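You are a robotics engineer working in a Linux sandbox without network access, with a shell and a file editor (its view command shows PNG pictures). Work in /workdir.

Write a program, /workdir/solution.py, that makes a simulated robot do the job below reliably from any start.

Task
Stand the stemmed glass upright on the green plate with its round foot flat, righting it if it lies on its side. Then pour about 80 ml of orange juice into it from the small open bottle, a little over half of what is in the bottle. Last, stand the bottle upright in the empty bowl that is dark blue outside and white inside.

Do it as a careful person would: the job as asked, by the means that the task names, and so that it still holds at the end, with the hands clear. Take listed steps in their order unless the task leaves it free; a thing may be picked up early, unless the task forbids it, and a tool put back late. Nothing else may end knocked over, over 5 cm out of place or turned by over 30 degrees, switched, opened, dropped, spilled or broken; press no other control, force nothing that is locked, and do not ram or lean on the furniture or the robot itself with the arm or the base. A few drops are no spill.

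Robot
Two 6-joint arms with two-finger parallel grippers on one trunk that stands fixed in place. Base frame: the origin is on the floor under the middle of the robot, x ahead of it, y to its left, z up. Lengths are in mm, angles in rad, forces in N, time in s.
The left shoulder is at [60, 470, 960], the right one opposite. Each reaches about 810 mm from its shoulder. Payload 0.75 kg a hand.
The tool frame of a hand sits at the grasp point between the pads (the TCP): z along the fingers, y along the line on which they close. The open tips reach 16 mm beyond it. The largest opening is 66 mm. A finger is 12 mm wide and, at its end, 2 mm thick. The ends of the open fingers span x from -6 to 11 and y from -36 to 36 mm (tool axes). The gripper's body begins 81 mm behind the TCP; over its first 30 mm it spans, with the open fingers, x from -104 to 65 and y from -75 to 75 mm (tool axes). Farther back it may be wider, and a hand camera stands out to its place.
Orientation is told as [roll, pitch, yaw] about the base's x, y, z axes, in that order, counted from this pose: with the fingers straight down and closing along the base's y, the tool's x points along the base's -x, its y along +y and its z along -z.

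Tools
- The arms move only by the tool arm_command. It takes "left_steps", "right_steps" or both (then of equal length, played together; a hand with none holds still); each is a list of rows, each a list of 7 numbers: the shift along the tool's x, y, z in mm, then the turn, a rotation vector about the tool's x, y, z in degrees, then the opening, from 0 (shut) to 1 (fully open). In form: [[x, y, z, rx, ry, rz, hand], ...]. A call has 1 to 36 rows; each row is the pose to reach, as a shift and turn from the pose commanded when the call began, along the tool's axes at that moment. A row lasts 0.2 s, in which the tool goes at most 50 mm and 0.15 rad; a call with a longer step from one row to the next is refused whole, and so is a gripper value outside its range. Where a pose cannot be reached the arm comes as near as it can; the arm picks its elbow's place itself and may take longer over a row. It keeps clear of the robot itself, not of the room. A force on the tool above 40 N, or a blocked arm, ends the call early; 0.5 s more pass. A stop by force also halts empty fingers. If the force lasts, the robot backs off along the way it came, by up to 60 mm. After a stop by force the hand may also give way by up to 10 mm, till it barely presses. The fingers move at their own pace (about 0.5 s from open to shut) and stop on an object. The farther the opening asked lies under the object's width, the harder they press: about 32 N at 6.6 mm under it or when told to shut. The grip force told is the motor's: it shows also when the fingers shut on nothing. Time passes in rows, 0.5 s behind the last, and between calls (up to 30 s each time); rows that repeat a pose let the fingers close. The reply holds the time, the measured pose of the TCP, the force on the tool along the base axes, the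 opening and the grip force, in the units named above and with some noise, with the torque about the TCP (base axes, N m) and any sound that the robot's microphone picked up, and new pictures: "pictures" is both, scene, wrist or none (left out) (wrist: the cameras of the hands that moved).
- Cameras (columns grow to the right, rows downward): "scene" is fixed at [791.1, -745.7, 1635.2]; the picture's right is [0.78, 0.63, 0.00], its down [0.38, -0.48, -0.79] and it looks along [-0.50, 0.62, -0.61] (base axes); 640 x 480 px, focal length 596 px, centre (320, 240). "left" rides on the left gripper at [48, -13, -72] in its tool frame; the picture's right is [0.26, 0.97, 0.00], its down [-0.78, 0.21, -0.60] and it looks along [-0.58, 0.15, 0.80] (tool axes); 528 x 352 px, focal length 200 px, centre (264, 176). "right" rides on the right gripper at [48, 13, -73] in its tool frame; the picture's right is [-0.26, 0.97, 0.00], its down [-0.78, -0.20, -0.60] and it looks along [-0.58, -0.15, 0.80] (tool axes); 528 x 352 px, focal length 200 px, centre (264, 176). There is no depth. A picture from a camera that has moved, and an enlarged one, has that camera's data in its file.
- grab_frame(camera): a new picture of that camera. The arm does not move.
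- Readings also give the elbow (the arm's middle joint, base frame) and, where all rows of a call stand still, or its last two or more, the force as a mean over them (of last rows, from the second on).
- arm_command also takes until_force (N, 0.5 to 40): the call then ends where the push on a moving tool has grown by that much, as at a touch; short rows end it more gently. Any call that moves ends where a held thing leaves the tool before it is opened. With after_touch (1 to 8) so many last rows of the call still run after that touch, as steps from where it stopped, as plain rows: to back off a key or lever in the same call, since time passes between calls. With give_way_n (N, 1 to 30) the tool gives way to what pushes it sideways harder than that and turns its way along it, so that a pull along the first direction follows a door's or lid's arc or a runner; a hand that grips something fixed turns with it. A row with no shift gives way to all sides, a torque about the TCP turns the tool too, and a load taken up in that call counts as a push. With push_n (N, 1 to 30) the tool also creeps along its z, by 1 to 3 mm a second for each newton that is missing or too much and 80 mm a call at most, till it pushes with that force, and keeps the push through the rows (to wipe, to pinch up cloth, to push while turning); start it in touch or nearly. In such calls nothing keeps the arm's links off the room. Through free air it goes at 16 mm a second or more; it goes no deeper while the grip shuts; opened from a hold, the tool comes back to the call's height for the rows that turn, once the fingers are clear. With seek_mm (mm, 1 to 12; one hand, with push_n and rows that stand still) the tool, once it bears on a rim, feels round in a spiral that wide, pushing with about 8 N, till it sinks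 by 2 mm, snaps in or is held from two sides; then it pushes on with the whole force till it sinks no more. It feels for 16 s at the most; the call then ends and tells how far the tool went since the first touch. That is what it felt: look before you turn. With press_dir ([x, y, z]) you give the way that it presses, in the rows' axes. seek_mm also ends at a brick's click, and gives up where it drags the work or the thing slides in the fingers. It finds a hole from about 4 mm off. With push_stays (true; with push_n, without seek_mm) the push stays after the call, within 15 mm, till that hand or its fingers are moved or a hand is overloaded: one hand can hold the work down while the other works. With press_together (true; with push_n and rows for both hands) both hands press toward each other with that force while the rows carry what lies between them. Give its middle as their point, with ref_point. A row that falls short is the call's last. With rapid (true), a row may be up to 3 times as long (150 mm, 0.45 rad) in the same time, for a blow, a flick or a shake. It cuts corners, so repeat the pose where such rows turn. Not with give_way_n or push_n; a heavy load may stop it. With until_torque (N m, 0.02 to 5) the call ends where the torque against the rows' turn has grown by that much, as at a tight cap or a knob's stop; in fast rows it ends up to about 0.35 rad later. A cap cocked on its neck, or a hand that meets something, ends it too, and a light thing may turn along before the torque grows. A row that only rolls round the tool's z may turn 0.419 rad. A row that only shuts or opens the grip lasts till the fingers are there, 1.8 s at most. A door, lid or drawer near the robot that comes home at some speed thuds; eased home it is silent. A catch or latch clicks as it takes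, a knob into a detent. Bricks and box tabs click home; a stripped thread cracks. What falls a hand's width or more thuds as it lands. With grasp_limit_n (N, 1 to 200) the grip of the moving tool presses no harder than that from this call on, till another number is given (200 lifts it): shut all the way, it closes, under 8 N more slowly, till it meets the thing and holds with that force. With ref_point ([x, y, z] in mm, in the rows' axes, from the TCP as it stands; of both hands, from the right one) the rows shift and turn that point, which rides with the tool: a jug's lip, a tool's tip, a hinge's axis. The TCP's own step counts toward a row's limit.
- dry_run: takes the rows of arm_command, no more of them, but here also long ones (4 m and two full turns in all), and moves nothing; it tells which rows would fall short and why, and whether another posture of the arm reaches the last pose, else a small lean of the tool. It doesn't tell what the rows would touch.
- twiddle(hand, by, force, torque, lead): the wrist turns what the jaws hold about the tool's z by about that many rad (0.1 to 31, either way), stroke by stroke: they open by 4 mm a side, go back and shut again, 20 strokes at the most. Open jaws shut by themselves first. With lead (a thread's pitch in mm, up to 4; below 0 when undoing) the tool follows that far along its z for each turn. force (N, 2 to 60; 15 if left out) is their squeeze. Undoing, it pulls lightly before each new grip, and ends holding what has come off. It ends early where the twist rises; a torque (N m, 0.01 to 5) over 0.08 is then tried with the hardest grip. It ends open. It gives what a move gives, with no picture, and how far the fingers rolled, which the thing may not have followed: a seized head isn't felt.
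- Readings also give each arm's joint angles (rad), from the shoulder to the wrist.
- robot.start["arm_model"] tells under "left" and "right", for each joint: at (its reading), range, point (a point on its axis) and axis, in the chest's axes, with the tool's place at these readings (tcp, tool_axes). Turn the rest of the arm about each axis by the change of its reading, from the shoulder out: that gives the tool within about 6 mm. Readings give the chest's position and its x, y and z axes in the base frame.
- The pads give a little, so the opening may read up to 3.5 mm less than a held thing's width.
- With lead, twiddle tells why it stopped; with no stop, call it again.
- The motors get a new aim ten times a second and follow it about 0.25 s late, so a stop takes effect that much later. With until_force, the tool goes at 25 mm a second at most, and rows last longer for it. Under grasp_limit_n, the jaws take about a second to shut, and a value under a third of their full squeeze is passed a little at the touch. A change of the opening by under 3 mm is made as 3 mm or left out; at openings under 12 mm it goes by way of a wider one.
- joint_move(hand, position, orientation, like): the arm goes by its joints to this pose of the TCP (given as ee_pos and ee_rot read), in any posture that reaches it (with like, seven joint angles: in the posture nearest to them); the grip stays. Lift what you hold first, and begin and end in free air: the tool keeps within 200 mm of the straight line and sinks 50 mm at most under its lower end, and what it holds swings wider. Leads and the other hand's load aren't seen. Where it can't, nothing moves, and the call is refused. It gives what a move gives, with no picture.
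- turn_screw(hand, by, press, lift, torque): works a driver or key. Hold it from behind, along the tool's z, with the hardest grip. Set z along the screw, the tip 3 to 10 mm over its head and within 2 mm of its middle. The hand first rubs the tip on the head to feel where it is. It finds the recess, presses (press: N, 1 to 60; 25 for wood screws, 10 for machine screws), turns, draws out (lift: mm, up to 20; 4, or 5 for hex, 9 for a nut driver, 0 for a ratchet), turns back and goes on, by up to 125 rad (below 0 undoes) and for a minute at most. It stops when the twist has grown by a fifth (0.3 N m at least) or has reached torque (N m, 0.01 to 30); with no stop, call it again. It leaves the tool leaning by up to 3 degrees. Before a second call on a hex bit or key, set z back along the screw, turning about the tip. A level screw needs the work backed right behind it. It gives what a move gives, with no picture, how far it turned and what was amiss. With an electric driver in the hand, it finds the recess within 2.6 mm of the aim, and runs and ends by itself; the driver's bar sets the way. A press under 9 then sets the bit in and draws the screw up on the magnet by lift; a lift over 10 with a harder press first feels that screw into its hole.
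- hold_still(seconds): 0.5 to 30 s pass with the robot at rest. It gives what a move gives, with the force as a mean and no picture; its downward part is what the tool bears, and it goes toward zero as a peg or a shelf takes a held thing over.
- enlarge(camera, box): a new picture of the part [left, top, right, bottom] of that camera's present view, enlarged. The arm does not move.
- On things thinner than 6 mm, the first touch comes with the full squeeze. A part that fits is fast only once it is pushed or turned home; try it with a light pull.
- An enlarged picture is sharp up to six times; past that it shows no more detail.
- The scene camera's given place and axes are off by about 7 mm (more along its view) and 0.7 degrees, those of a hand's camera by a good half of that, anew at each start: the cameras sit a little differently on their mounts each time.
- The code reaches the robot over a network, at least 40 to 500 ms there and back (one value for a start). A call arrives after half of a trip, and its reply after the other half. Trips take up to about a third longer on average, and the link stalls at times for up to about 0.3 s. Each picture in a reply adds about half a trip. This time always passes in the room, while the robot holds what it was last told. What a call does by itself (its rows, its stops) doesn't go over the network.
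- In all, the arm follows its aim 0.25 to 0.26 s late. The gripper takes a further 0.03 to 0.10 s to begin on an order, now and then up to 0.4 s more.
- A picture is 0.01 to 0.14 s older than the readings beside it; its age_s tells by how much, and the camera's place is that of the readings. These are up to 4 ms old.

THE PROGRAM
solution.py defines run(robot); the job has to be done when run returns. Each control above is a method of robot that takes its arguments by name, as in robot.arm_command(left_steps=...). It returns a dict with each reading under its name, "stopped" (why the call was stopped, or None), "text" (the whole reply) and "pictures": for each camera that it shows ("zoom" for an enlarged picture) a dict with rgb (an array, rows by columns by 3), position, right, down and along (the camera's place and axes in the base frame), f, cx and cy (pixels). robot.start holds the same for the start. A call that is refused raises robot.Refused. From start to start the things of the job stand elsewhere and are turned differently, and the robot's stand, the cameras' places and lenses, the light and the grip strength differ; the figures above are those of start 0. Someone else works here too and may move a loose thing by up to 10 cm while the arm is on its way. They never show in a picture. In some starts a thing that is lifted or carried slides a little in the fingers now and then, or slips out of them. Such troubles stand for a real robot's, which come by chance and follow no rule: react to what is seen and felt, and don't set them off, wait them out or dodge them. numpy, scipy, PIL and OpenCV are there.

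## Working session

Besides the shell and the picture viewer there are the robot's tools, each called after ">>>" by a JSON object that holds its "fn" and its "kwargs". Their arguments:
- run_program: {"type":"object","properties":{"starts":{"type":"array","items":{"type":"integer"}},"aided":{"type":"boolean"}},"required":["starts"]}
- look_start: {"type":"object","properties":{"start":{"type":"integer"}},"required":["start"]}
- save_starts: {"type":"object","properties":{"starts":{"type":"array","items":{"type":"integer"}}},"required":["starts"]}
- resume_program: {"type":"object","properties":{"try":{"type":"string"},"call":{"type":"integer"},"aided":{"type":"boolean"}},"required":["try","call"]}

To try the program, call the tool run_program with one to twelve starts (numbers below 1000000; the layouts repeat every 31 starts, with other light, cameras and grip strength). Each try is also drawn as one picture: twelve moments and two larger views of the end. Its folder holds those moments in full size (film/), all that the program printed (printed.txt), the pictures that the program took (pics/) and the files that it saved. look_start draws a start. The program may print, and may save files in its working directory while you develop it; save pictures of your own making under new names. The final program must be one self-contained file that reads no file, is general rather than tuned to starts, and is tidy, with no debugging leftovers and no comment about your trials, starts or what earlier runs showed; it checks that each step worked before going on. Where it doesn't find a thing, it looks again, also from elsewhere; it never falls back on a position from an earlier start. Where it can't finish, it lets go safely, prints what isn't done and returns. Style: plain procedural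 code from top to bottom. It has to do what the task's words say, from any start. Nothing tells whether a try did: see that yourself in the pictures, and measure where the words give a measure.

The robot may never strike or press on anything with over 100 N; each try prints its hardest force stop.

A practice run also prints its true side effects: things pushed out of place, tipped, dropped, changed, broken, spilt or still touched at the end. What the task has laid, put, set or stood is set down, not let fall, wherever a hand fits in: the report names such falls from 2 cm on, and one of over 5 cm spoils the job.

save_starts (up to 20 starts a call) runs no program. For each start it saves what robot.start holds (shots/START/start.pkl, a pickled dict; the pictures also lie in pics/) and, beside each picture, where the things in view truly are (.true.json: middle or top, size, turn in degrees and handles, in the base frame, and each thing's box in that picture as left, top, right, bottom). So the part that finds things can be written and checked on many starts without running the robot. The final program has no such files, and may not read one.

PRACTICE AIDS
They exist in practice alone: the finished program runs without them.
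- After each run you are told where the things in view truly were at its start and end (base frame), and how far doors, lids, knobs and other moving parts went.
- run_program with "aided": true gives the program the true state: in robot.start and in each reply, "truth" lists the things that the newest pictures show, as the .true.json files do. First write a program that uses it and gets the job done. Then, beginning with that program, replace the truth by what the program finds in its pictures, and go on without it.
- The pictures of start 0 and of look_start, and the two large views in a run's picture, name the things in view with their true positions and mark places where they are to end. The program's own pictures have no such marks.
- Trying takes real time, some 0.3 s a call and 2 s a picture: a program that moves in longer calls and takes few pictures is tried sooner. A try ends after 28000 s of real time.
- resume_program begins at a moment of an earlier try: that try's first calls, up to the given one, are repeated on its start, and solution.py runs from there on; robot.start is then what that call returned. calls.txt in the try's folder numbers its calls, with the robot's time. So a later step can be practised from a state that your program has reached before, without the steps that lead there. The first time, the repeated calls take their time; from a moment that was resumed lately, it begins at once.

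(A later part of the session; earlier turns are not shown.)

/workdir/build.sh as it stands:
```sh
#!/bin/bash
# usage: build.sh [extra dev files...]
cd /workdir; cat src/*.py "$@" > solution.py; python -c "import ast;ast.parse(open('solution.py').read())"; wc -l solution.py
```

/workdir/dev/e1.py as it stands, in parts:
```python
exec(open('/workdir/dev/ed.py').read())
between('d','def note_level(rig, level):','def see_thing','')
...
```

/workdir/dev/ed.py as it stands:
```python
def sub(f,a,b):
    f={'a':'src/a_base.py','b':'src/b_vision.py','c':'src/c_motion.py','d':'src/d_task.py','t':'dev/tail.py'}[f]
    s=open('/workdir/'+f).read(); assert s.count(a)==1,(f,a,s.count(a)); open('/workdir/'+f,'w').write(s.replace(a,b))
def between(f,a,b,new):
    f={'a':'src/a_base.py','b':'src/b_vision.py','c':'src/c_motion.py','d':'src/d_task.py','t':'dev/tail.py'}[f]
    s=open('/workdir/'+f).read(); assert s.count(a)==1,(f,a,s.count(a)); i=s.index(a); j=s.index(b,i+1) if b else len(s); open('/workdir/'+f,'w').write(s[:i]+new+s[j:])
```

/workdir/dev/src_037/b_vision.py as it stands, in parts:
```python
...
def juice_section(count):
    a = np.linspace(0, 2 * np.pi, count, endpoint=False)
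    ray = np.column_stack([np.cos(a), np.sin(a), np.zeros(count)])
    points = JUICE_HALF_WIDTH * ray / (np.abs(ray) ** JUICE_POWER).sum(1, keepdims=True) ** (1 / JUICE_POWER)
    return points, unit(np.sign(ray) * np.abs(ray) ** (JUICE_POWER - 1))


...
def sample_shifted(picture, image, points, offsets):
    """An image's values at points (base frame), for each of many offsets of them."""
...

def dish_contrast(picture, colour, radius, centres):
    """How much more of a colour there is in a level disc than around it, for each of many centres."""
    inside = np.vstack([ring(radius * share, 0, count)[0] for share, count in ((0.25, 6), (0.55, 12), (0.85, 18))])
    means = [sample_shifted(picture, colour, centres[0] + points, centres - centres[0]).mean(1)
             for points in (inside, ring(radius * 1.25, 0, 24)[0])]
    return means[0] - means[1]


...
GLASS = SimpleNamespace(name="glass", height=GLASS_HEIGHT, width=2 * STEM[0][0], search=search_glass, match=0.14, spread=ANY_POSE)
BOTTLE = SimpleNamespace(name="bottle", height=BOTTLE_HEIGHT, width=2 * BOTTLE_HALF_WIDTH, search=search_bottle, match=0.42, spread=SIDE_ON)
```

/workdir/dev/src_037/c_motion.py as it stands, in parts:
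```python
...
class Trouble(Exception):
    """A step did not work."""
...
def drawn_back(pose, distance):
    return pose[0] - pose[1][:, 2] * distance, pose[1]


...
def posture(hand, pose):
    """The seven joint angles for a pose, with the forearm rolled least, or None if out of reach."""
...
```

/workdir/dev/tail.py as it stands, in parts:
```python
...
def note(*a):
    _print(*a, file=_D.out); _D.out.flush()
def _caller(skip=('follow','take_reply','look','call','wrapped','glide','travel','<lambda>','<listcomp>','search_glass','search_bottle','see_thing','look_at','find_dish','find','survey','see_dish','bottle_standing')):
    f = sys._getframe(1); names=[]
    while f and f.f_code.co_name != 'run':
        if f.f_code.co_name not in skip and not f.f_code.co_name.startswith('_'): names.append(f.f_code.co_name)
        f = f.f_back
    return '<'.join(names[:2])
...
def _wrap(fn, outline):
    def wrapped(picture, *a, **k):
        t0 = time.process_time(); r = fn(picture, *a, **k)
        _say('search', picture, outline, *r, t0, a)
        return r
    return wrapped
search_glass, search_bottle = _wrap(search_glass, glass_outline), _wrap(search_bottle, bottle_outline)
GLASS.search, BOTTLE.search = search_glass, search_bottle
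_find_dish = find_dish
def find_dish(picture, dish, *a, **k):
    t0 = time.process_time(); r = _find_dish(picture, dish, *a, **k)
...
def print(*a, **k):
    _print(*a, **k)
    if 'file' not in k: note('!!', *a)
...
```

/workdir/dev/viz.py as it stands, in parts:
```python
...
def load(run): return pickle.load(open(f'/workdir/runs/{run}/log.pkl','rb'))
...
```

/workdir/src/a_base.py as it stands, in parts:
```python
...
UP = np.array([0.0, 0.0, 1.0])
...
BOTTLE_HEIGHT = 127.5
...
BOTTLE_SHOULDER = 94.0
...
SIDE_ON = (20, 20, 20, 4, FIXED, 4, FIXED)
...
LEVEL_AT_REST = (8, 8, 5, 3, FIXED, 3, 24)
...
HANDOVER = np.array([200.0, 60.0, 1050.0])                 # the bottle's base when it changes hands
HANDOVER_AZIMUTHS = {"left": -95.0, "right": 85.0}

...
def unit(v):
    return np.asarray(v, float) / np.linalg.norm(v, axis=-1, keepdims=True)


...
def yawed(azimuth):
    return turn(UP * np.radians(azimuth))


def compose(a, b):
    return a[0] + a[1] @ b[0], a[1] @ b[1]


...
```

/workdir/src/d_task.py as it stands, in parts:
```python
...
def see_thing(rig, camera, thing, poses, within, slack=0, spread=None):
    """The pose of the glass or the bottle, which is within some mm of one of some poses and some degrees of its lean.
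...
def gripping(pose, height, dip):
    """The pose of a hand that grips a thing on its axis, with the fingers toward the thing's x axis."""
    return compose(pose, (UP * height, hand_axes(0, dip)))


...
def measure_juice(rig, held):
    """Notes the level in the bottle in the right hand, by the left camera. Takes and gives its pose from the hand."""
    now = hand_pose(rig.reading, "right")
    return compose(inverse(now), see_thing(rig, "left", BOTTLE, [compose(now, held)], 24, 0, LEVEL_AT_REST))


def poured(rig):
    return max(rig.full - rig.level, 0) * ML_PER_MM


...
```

```bash
cd /workdir && cat > dev/e2.py <<'EOF'
exec(open('/workdir/dev/ed.py').read())
sub('b','''def dish_contrast(''','''def search_juice(picture, guesses, offsets, grain, spread):
    """Like search_bottle, for a view from a little above: the level is put where the juice's bright surface ends all round."""
    (position, axes), _, match = search_bottle(picture, guesses, offsets, grain, spread)
    section, normals = juice_section(88)
    away = normals @ unit((position - picture["position"]) @ axes * [1, 1, 0])
    rim = position + (section - np.outer(section @ axes[2] / axes[2, 2], UP)) @ axes.T
    yellowness = cv2.GaussianBlur(picture["rgb"] @ np.float32([1, 1, -1]), (0, 0), 0.8)
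    levels = np.arange(8, BOTTLE_SHOULDER, 0.2)
    within, beyond = (sum(sample_shifted(picture, yellowness, rim + np.outer(np.sign(away), UP) * side * gap,
                                         np.outer(levels, axes[:, 2])) for gap in (0.7, 1.4, 2.1)) for side in (-1, 1))
    return (position, axes), levels[((within - beyond) @ np.abs(away)).argmax()], match


def dish_contrast(''')
sub('b','''search=search_bottle, match=0.42, spread=SIDE_ON)
''','''search=search_bottle, match=0.42, spread=SIDE_ON)
JUICE = SimpleNamespace(name="juice", height=BOTTLE_HEIGHT, search=search_juice, match=0.42, spread=LEVEL_AT_REST)
''')
sub('d','''see_thing(rig, "left", BOTTLE, [compose(now, held)], 24, 0, LEVEL_AT_REST))''','''see_thing(rig, "left", JUICE, [compose(now, held)], 24))''')
EOF
python dev/e2.py; cat > dev/t53.py <<'EOF'
import os; os.environ['OMP_NUM_THREADS']='1'
exec(open('/workdir/dev/lib.py').read())
items=pickle.load(open('dev/meas.pkl','rb'))
rows=[]
for it in items:
    search_bottle=lambda *a: (it['fit']['pose'],0,0)
    l=search_juice(it['pic'],*it['args'])[1]; rows.append((it['fit']['level'],l-it['fit']['level']))
rows=np.array(rows); 
for lo,hi in ((0,36),(36,60),(60,90)):
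    s=rows[(rows[:,0]>=lo)&(rows[:,0]<hi),1]; print(np.sort(s).round(1))
for d in (34,40,46,52):
  for az in (-95,-105,-112):
    g=gripping((HANDOVER,yawed(az)),80,d); print(d,az,posture('left',g).round(2),posture('left',drawn_back(g,130)).round(2))
for d in (-15,2,18,30):
    g=gripping((HANDOVER,yawed(75.2)),40,d); print(d,posture('right',g))
EOF
python dev/t53.py
```

```text
[-0.1 -0.1 -0.1 -0.1 -0.1 -0.1 -0.1 -0.1 -0.1 -0.1 -0.  -0.  -0.  -0.  -0.   0.1  0.1  0.1  0.2  0.2  0.3  0.3  0.3  0.4 22.3]
[-0.1 -0.1 -0.1 -0.1 -0.  -0.  -0.  -0.   0.   0.   0.   0.   0.1  0.1  0.1  0.1  0.2]
[-0.1 -0.1 -0.1 -0.1 -0.1 -0.1 -0.1 -0.1 -0.1 -0.1 -0.1 -0.1 -0.  -0.  -0.  -0.  -0.  -0.  -0.  -0.  -0.   0.   0.   0.   0.   0.   0.   0.   0.1  0.1  0.1  0.1  0.1  0.1  0.1  0.1  0.2  0.2  0.2
  0.3]
34 -95 [ 1.01 -0.23  0.    1.88  0.78  0.79 -1.01] [ 0.7  -0.46  0.    1.83  0.81  1.21 -1.03]
34 -105 [ 0.94 -0.16  0.    1.81  0.9   0.97 -1.22] [ 0.61 -0.32  0.    1.72  0.92  1.39 -1.23]
34 -112 [ 0.9  -0.11  0.    1.75  0.94  1.1  -1.33] [ 0.57 -0.22  0.    1.63  0.95  1.51 -1.33]
40 -95 [ 1.03 -0.2   0.    1.79  0.62  0.88 -0.86] [ 0.77 -0.4   0.    1.69  0.67  1.28 -0.89]
40 -105 [ 0.97 -0.14  0.    1.73  0.74  1.03 -1.09] [ 0.68 -0.28  0.    1.59  0.78  1.44 -1.1 ]
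40 -112 [ 0.94 -0.09  0.    1.68  0.8   1.14 -1.21] [ 0.64 -0.19  0.    1.5   0.83  1.54 -1.21]
46 -95 [ 1.06 -0.16  0.    1.7   0.49  0.98 -0.74] [ 0.85 -0.32  0.    1.54  0.54  1.37 -0.77]
46 -105 [ 1.   -0.11  0.    1.65  0.61  1.11 -0.97] [ 0.76 -0.22  0.    1.45  0.66  1.5  -0.98]
46 -112 [ 0.97 -0.06  0.    1.6   0.67  1.2  -1.1 ] [ 0.72 -0.14  0.    1.36  0.72  1.6  -1.09]
52 -95 [ 1.09 -0.11  0.    1.61  0.38  1.1  -0.65] [ 0.92 -0.24  0.    1.38  0.43  1.48 -0.66]
52 -105 [ 1.04 -0.07  0.    1.56  0.49  1.2  -0.87] [ 0.84 -0.15  0.    1.29  0.54  1.59 -0.87]
52 -112 [ 1.01 -0.03  0.    1.51  0.55  1.27 -1.01] [ 0.8  -0.07  0.    1.21  0.6   1.68 -0.99]
-15 [ 1.31  0.24  0.    2.05  0.   -0.98 -0.  ]
2 [ 1.31  0.11  0.    2.    0.   -0.51 -0.  ]
18 [ 1.31  0.06  0.    1.87  0.   -0.04 -0.  ]
30 [ 1.31  0.08  0.    1.71 -0.    0.31  0.  ]
```

```bash
cd /workdir && cat > dev/e3.py <<'EOF'
exec(open('/workdir/dev/ed.py').read())
sub('a','''HANDOVER_AZIMUTHS = {"left": -95.0, "right": 85.0}''','''HANDOVER_AZIMUTHS = {"left": -104.8, "right": 75.2}        # the right hand points away from its shoulder there''')
sub('t','''GLASS.search, BOTTLE.search = search_glass, search_bottle
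''','''GLASS.search, BOTTLE.search = search_glass, search_bottle
JUICE.search = _wrap(search_juice, bottle_outline)
''')
sub('t',"'search_glass','search_bottle',","'search_glass','search_bottle','search_juice',")
EOF
python dev/e3.py; cat > dev/inject.py <<'EOF'
TRIES = 10
_I = dict(gop=0, askew=0, sb=0)
_gop = glass_on_plate
def glass_on_plate(rig):
    r = _gop(rig); _I['gop'] += 1
    if _I['gop'] in (1, 2, 7): note('INJECT glass_on_plate false', r); return False
    return r
_askew = askew
def askew(rig):
    if poured(rig) > 40 and _I['askew'] < 2:
        _I['askew'] += 1; note('INJECT askew'); return True
    return _askew(rig)
_sb = stand_bottle
def stand_bottle(rig):
    _sb(rig); _I['sb'] += 1
    if _I['sb'] == 1: raise Trouble('INJECTED bottle not upright')
EOF
./build.sh dev/tail.py dev/inject.py
```

```text
1453 solution.py
```

>>> {"fn": "run_program", "kwargs": {"starts": [23,5], "aided": true}}

```text
start 23: the program ran to its end; ended at 340 s after 200 calls; force stops 0; side effects: none; picture: runs/039_start23/film.png
truly, at the start (base frame, mm): coupe glass middle [430.0, -394.0, 957.0], turned -72.0 degrees; side plate middle [474.0, -238.0, 910.0], turned -71.0 degrees; juice bottle middle [471.0, 180.0, 964.0], turned -175.0 degrees; cereal bowl middle [365.0, 42.0, 934.0], turned -83.0 degrees; lid middle [430.0, -530.0, 1007.0], turned -90.0 degrees; tea tin middle [430.0, -530.0, 956.0], turned -90.0 degrees; bottle cap middle [520.0, 240.0, 908.0], turned -90.0 degrees; tea towel middle [433.0, 770.0, 903.0], its own corners [[319.0, 603.0, 901.0], [324.0, 605.0, 903.0], [323.0, 612.0, 904.0], [323.0, 616.0, 906.0]], 27% lying open; slice of bread middle [666.0, 507.0, 926.0]; slice of bread middle [664.0, 510.0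, 913.0]; bread plate middle [665.0, 510.0, 910.0], turned -90.0 degrees; sponge middle [675.0, -522.0, 914.0]
truly, at the end (base frame, mm): coupe glass middle [426.0, -273.0, 992.0], turned -129.0 degrees; side plate middle [474.0, -238.0, 910.0], turned -71.0 degrees; juice bottle middle [471.0, 180.0, 964.0], turned -175.0 degrees; cereal bowl middle [365.0, 42.0, 934.0], turned -83.0 degrees; lid middle [430.0, -530.0, 1007.0], turned -90.0 degrees; bottle cap middle [520.0, 240.0, 908.0], turned -90.0 degrees; tea tin middle [430.0, -530.0, 956.0], turned -90.0 degrees
truly, parts that move: spray rocker turns from 12 (shut) to 0 (open) degrees: 0 at the start, 0 to 0 on the way, 0 at the end; pause button slides from 3 (shut) to 0 (open) mm: -0 at the start, -0 to -0 on the way, -0 at the end; spray head slides from 0 (shut) to 150 (open) mm: -0 at the start, -0 to -0 on the way, -0 at the end; strainer knob slides from 0 (shut) to 4 (open) mm: 0 at the start, 0 to 0 on the way, 0 at the end; tap spout turns from -29 (shut) to 75 (open) degrees: -29.3 at the start, -29.3 to -29.3 on the way, -29.3 at the end
While standing the glass on the plate: the glass does not stand flat on the plate.
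While standing the glass on the plate: the glass has pivoted too far in the fingers.
While standing the glass on the plate: a place lies beyond the right arm's reach.
While standing the glass on the plate: a place lies beyond the right arm's reach.
While standing the glass on the plate: a place lies beyond the right arm's reach.
While standing the glass on the plate: a place lies beyond the right arm's reach.
While standing the glass on the plate: a place lies beyond the right arm's reach.
While standing the glass on the plate: a place lies beyond the right arm's reach.
While standing the glass on the plate: a place lies beyond the right arm's reach.
While standing the glass on the plate: a place lies beyond the right arm's reach.
Not done: standing the glass on the plate, pouring the juice, standing the bottle in the bowl. About 0 ml are poured.

start 5: the program ran to its end; ended at 715 s after 463 calls; force stops 0; side effects: bottle is still touched; picture: runs/039_start5/film.png
truly, at the start (base frame, mm): coupe glass middle [481.0, -444.0, 948.0], turned -44.0 degrees; side plate middle [514.0, -257.0, 910.0], turned 53.0 degrees; juice bottle middle [374.0, 174.0, 964.0], turned -93.0 degrees; cereal bowl middle [515.0, 10.0, 934.0], turned -90.0 degrees; lid middle [480.0, -580.0, 1007.0], turned -90.0 degrees; tea tin middle [480.0, -580.0, 956.0], turned -90.0 degrees; tea towel middle [483.0, 720.0, 903.0], its own corners [[369.0, 553.0, 901.0], [374.0, 555.0, 903.0], [373.0, 562.0, 904.0], [373.0, 566.0, 906.0]], 27% lying open
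truly, at the end (base frame, mm): coupe glass middle [516.0, -258.0, 983.0], turned -139.0 degrees; side plate middle [514.0, -257.0, 910.0], turned 53.0 degrees; juice bottle middle [523.0, -3.0, 975.0], turned -138.0 degrees; cereal bowl middle [515.0, 10.0, 934.0], turned -90.0 degrees; bottle cap middle [570.0, 190.0, 908.0], turned -90.0 degrees; spray rocker middle [797.0, -84.0, 1151.0], turned to 0.0 degrees (shut 12.0, open 0.0); spray head middle [813.0, -96.0, 1139.0], slid to -0.0 (shut 0.0, open 150.0); jam spoon middle [774.0, 17.0, 764.0], turned -169.0 degrees; cocktail strainer middle [776.0, 84.0, 785.0], turned -78.0 degrees; lid middle [480.0, -580.0, 1007.0], turned -90.0 degrees; sink strainer middle [856.0, -71.0, 745.0], turned -90.0 degrees
truly, parts that move: spray rocker turns from 12 (shut) to 0 (open) degrees: 0 at the start, 0 to 0 on the way, 0 at the end; spray head slides from 0 (shut) to 150 (open) mm: -0 at the start, -0 to -0 on the way, -0 at the end; tap spout turns from -29 (shut) to 75 (open) degrees: -29.3 at the start, -29.3 to -29.3 on the way, -29.3 at the end; pause button slides from 3 (shut) to 0 (open) mm: -0 at the start, -0 to -0 on the way, -0 at the end; strainer knob slides from 0 (shut) to 4 (open) mm: 0 at the start, 0 to 0 on the way, 0 at the end; toaster cancel button slides from 0 (shut) to 2 (open) mm: -0 at the start, -0 to -0 on the way, -0 at the end; toaster browning dial turns from 0 (shut) to 250 (open) degrees: 100 at the start, 100 to 100 on the way, 100 at the end; top drawer slides from 0 (shut) to 475 (open) mm: 0 at the start, 0 to 0 on the way, 0 at the end
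While standing the glass on the plate: the glass does not stand flat on the plate.
While standing the glass on the plate: the glass is not where it was.
While standing the glass on the plate: the glass no longer stands on the plate.
While pouring the juice: the bottle has pivoted too far in the fingers.
While standing the bottle in the bowl: INJECTED bottle not upright.
While standing the bottle in the bowl: the left arm did not get through: out of reach.
While drawing back, the left arm did not get through: out of reach.
While standing the bottle in the bowl: the bottle is not where it was.
While standing the bottle in the bowl: the left arm did not get through: out of reach.
While standing the bottle in the bowl: the left arm did not get through: out of reach.
While standing the bottle in the bowl: the left arm did not get through: out of reach.
While drawing back, the left arm did not get through: out of reach.
Not done: standing the bottle in the bowl. About 82 ml are poured.
```

```bash
cd /workdir && sed -n '/INJECT/,$p' runs/039_start23/dbg.txt | cut -c1-215 | head -75
```

```text
INJECT glass_on_plate false True
!! While standing the glass on the plate: the glass does not stand flat on the plate.
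#54 86.4 withdraw<recover l at [ 350.7  -42.2 1143.5] err [-0.1 -0.2 -9.5] [0.9 0.4 0.1] F [-12.  23. -15.] w 66.1 0.0 q4,5 -0.00 1.30  
#55 88.7 move_joints<rest l at [ 233.   297.2 1167.3] err [ 3.  -2.8 -2.7] [ 0.5  0.5 -0.1] F [ 6. -7.  9.] w 66.1 0.0 q4,5 0.00 1.42  
   v20 seek_dish<stand_glass dish plate [ 469.4 -250.6  904.3] tilt 0.9 az 46 yaw 90.0 level 0.0 m 0.00 (0.2s) off [ -5. -12.   4.]
#57 91.3 move_joints<watch l at [ 321.7   10.8 1182.5] err [ 0.5  0.5 -7.5] [ 1.2  0.8 -0.1] F [-10.  19. -16.] w 66.1 0.1 q4,5 0.00 1.39  
   v21 glass_on_plate<glass_on_plate dish plate [ 480.9 -247.1  912.4] tilt 2.1 az 103 yaw 0.0 level 0.0 m 0.00 (0.1s) off [ 7. -9. 12.]
   v22 glass_on_plate<glass_on_plate search glass [ 487.2 -249.9  905.6] tilt 0.2 az 164 yaw 90.0 level 72.0 m 0.38 (0.6s) off [  9. -11.  -0.]
INJECT glass_on_plate false True
#61 98.1 move_joints<rest l at [ 232.3  296.9 1167.5] err [ 2.3 -3.1 -2.5] [ 0.6  0.3 -0.2] F [ 5. -7.  8.] w 66.1 0.0 q4,5 -0.00 1.42  
   v23 seek_glass<pick_glass search glass [ 475.2 -244.2  919.8] tilt 0.3 az 83 yaw 0.1 level 0.0 m 0.62 (2.0s) off [-3. -5. 14.]
#63 101.9 move_joints<pick_glass r at [ 354.9 -307.3 1021.7] err [-1.6  1.2  0.7] [-0.1 -0.2  0.2] F [-0.  0.  5.] w 66.1 0.1 q4,5 0.02 -0.37  
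   v24 pick_glass<stand_glass search glass [ 481.8 -249.6  910.4] tilt 4.4 az -66 yaw 0.3 level 72.0 m 0.34 (0.9s) off [  6. -16.   4.]
#66 108.3 take<pick_glass r at [ 419.6 -286.7  987.2] err [-4.  -1.8 -6.1] [-0.6  1.2 -0. ] F [-11.  -4.   5.] w 66.1 0.1 q4,5 0.00 -0.55  
#67 109.5 settle<take r at [ 424.  -284.5  993.2] err [-3.6 -1.5 -6.2] [-0.4  1.   0.1] F [-11.  -4.   3.] w 66.1 0.1 q4,5 -0.01 -0.57  
   v25 take<pick_glass search glass [ 484.  -251.5  911.2] tilt 4.2 az -73 yaw 0.2 level 72.0 m 0.38 (0.5s) off [  8. -18.   5.]
#70 113.3 take<pick_glass r at [ 459.8 -268.1  976.6] err [-4.1 -1.2 -5.9] [-0.4  1.  -0.2] F [-10.  -4.   4.] w 66.1 0.0 q4,5 0.01 -0.58  
#71 114.5 settle<take r at [ 464.6 -266.6  982.9] err [-3.4 -0.8 -5.5] [-0.5  0.8  0.3] F [-12.  -5.   1.] w 66.1 0.1 q4,5 -0.02 -0.59  
   v26 take<pick_glass search glass [ 483.  -251.2  910.3] tilt 4.0 az -76 yaw 89.9 level 72.0 m 0.37 (0.5s) off [  6. -17.   4.]
#74 118.5 settle<take r at [ 484.3 -258.   972.8] err [-2.9 -3.1 -7.6] [-0.7  0.9 -0. ] F [-10.  -7.   4.] w 66.1 0.0 q4,5 0.00 -0.59  
#75 119.7 settle<take r at [ 484.2 -254.7  974.4] err [-2.8 -2.2 -8.3] [-0.6  1.1 -0.2] F [-8. -6. -1.] w 66.1 0.0 q4,5 0.02 -0.59  
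   OPEN v27 coupe glass [478.0, -239.0, 983.0] tilt 0 plate [474.0, -238.0, 910.0] tilt 0 bowl [365.0, 42.0, 934.0] tilt 0
#77 122.0 set_grip<set_grip r at [ 484.2 -253.   976.2] err [-2.8 -0.5 -6.5] [0.1 1.  0.1] F [-6. -2.  1.] w 5.9 19.2 q4,5 0.00 -0.60  
   SHUT v28 coupe glass [478.0, -237.0, 984.0] tilt 1 plate [474.0, -238.0, 910.0] tilt 0 bowl [365.0, 42.0, 934.0] tilt 0
#79 125.3 lift<pick_glass r at [ 489.1 -251.1 1097.1] err [  2.1   1.4 -25.6] [-1.3  2.7  0. ] F [  2.   1. -12.] w 5.2 20.0 q4,5 0.06 -0.08  
#80 127.4 move_joints<watch l at [ 329.6   13.  1181.6] err [ 0.6  1.3 -8.4] [1.2 0.6 0.1] F [-10.  18. -15.] w 66.1 0.0 q4,5 0.00 1.39  
   v29 stand_glass dish plate [ 481.4 -246.7  911.9] tilt 2.0 az 105 yaw 0.1 level 0.0 m 0.00 (0.4s) off [ 7. -8. 12.]
#83 132.7 move_joints<stand_glass r at [ 481.7 -248.1 1052.6] err [ 0.3 -1.4 -3.4] [-0.3  0.6 -0.4] F [1. 1. 6.] w 5.2 19.9 q4,5 0.02 -0.28  
   v30 stand_glass search glass [ 438.  -284.2  970.7] tilt 36.4 az 39 yaw 23.3 level 72.0 m 0.34 (2.5s) off [ 10. -13.  -1.]
#86 140.8 move_joints<rest l at [ 232.3  296.9 1167.5] err [ 2.3 -3.1 -2.5] [ 0.6  0.6 -0.1] F [ 5. -6.  9.] w 66.1 0.0 q4,5 0.00 1.43  
#87 142.1 move_joints<put_back r at [ 487.9 -248.9 1105.2] err [  4.1   4.3 -21. ] [-1.5  2.7  0.2] F [14.  8. -3.] w 5.2 20.0 q4,5 0.02 -0.58  
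#88 145.0 settle<put_back r at [ 480.  -256.7 1029.3] err [ 0.3  0.8 -3.9] [-0.6  0.8  0.1] F [2. 2. 6.] w 5.2 19.7 q4,5 0.01 -1.04  
   ABOVE v31 coupe glass [465.0, -243.0, 1007.0] tilt 15 plate [474.0, -238.0, 910.0] tilt 0 bowl [365.0, 42.0, 934.0] tilt 0
#90 146.6 touch_down<touch_down r at [ 479.4 -257.2 1026.2] err [-0.3  0.3 -4. ] [-0.5  0.7  0. ] F [2. 2. 7.] w 5.2 19.8 q4,5 0.01 -1.05  
#91 147.7 touch_down<touch_down r at [ 479.7 -257.1 1022.6] err [ 0.   0.4 -4.6] [-0.6  0.8  0. ] F [2. 0. 7.] w 5.2 20.1 q4,5 0.01 -1.06  
#92 148.9 touch_down<touch_down r at [ 479.7 -257.2 1020.3] err [ 0.   0.3 -3.9] [-0.6  0.8  0. ] F [2. 2. 6.] w 5.2 19.6 q4,5 0.01 -1.07  
#93 150.1 touch_down<touch_down r at [ 479.9 -257.2 1016.7] err [ 0.2  0.3 -4.5] [-0.5  0.7  0. ] F [ 2. -0.  8.] w 5.2 20.1 q4,5 0.01 -1.09  
#94 151.2 touch_down<touch_down r at [ 480.  -257.2 1013.9] err [ 0.3  0.3 -4.3] [-0.6  0.8  0. ] F [1. 1. 6.] w 5.2 19.7 q4,5 0.01 -1.10  
#95 152.4 touch_down<touch_down r at [ 479.7 -257.2 1012.6] err [ 0.   0.3 -2.6] [-0.4  0.5  0. ] F [-1.  0.  7.] w 5.2 20.4 q4,5 0.01 -1.11  
#96 153.6 touch_down<touch_down r at [ 479.6 -257.2 1012.5] err [-0.1  0.3  0.3] [-0.3  0.2 -0. ] F [-1. -1.  9.] w 5.2 20.5 q4,5 0.01 -1.13  
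#97 154.7 touch_down<touch_down r at [ 479.6 -257.2 1012.4] err [-0.1  0.3  3.2] [-0.  -0.3 -0.1] F [-2. -1. 10.] w 5.2 19.8 q4,5 0.01 -1.14  
#98 155.9 touch_down<touch_down r at [ 479.5 -257.3 1012.3] err [-0.2  0.2  6.1] [ 0.2 -0.7  0. ] F [-1. -1. 11.] w 5.2 19.9 q4,5 0.01 -1.16  
#99 157.0 touch_down<touch_down r at [ 479.4 -257.3 1012.2] err [-0.3  0.2  9. ] [ 0.4 -1.1 -0.1] F [-2. -2. 13.] w 5.2 19.9 q4,5 0.01 -1.17  
   DOWN v32 coupe glass [465.0, -242.0, 991.0] tilt 14 plate [474.0, -238.0, 910.0] tilt 0 bowl [365.0, 42.0, 934.0] tilt 0
   touch 36.0 aim [ 0.3 -0.2 -9. ]
#101 159.2 withdraw<put_back r at [ 479.5 -257.4 1007.3] err [ -0.2   0.1 -20.9] [-1.3  2.6 -0. ] F [  3.  -1. -14.] w 66.1 0.0 q4,5 0.01 -1.07  
#102 162.4 glide_in_reach<withdraw r at [ 374.4 -309.5 1023.3] err [ 1.4  1.2 -8.7] [-0.8  1.6 -0. ] F [12.  5. -9.] w 66.1 0.1 q4,5 0.03 -1.14  
#103 164.4 move_joints<rest r at [ 232.3 -258.1 1159.3] err [  2.3   1.9 -10.7] [-1.3  0.8 -0.3] F [ 4.  3. -9.] w 66.1 0.1 q4,5 0.02 -0.22  
!! While standing the glass on the plate: the glass has pivoted too far in the fingers.
   v33 seek_dish<stand_glass dish plate [ 469.3 -251.1  903.6] tilt 1.0 az 48 yaw 90.0 level 0.0 m 0.00 (0.2s) off [ -5. -13.   4.]
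#106 168.9 move_joints<watch l at [ 421.7   25.9 1135.1] err [-1.   0.9 -9.9] [1.1 0.9 0.4] F [-16.  14. -13.] w 66.1 0.0 q4,5 0.41 1.31  
   v34 glass_on_plate<glass_on_plate dish plate [ 483.8 -245.   907.2] tilt 1.6 az 91 yaw 0.0 level 0.0 m 0.00 (0.1s) off [10. -7.  7.]
   v35 glass_on_plate<glass_on_plate search glass [ 475.2 -240.1  916.8] tilt 3.2 az -171 yaw 0.1 level 72.0 m -0.05 (0.4s) off [45. 32.  2.]
#110 175.7 move_joints<rest l at [ 232.1  296.7 1167.7] err [ 2.1 -3.3 -2.3] [ 0.3  0.3 -0.3] F [ 6. -6.  8.] w 66.1 0.1 q4,5 0.00 1.42  
   v36 seek_glass<pick_glass search glass [ 471.  -461.4  949.4] tilt 76.3 az 108 yaw 19.7 level 0.0 m 0.15 (1.8s) off [  22. -117.  -24.]
   v37 seek_glass<pick_glass search glass [ 376.3 -275.   937.8] tilt 80.9 az -59 yaw 30.0 level 0.0 m 0.09 (1.7s) off [-11. -67. -42.]
   v38 seek_glass<pick_glass search glass [ 387.4 -553.1  933.3] tilt 81.5 az -7 yaw 79.9 level 0.0 m 0.10 (1.6s) off [  37. -290.  -47.]
   v39 seek_glass<pick_glass search glass [ 400.6 -384.3  934. ] tilt 79.0 az 81 yaw 80.1 level 0.0 m 0.09 (1.7s) off [-13. -37. -43.]
   v40 seek_glass<pick_glass search glass [ 822.5 -387.9  939.3] tilt 78.9 az -159 yaw 20.2 level 0.0 m 0.26 (1.6s) off [ 326. -142.  -38.]
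!! While standing the glass on the plate: a place lies beyond the right arm's reach.
   v41 seek_dish<stand_glass dish plate [ 469.3 -251.3  903.3] tilt 1.0 az 50 yaw 90.0 level 0.0 m 0.00 (0.2s) off [ -5. -13.   3.]
#118 190.0 move_joints<watch l at [ 368.2   74.3 1207.2] err [ 1.5  1.5 -7.8] [0.8 0.6 0.6] F [-14.  16. -17.] w 66.1 0.0 q4,5 0.24 1.51  
   v42 glass_on_plate<glass_on_plate dish plate [ 487.  -246.1  910.7] tilt 1.8 az 98 yaw 0.0 level 0.0 m 0.00 (0.1s) off [13. -8. 11.]
   v43 glass_on_plate<glass_on_plate search glass [ 487.8 -251.9  914.6] tilt 2.0 az 41 yaw 0.0 level 72.0 m -0.10 (0.5s) off [64. 23. -0.]
#122 196.9 move_joints<rest l at [ 231.7  297.7 1166.6] err [ 1.7 -2.3 -3.4] [ 0.8  1.  -0.3] F [ 5. -6. 10.] w 66.1 0.0 q4,5 0.01 1.43  
   v44 seek_glass<pick_glass search glass [ 468.3 -487.3  919.6] tilt 76.6 az 108 yaw 19.5 level 0.0 m 0.15 (1.8s) off [  20. -143.  -55.]
   v45 seek_glass<pick_glass search glass [ 443.8 -501.8  937.2] tilt 83.3 az 100 yaw 10.0 level 0.0 m 0.08 (1.8s) off [   5. -153.  -46.]
   v46 seek_glass<pick_glass search glass [ 387.3 -553.3  933.7] tilt 81.5 az -7 yaw 79.9 level 0.0 m 0.09 (1.7s) off [  37. -289.  -47.]
   v47 seek_glass<pick_glass search glass [ 398.  -397.3  916.2] tilt 78.7 az 81 yaw 80.2 level 0.0 m 0.09 (1.8s) off [-16. -50. -61.]
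   v48 seek_glass<pick_glass search glass [ 824.  -394.5  931.7] tilt 79.6 az -159 yaw 20.1 level 0.0 m 0.28 (1.9s) off [ 327. -148.  -46.]
!! While standing the glass on the plate: a place lies beyond the right arm's reach.
   v49 seek_dish<stand_glass dish plate [ 469.4 -250.9  903.9] tilt 1.0 az 47 yaw 90.0 level 0.0 m 0.00 (0.2s) off [ -5. -13.   4.]
#130 211.7 move_joints<watch l at [ 351.7  -40.2 1135.4] err [ 0.8  2.  -9.6] [1.5 0.8 0.1] F [-12.  22. -13.] w 66.1 0.0 q4,5 0.00 1.28  
   v50 glass_on_plate<glass_on_plate dish plate [ 478.  -246.5  911.3] tilt 2.2 az 96 yaw 0.0 level 0.0 m 0.00 (0.1s) off [ 4. -8. 11.]
   v51 glass_on_plate<glass_on_plate search glass [ 470.4 -244.   910.5] tilt 1.5 az 170 yaw 90.0 level 72.0 m -0.07 (0.5s) off [42. 29. -4.]
```

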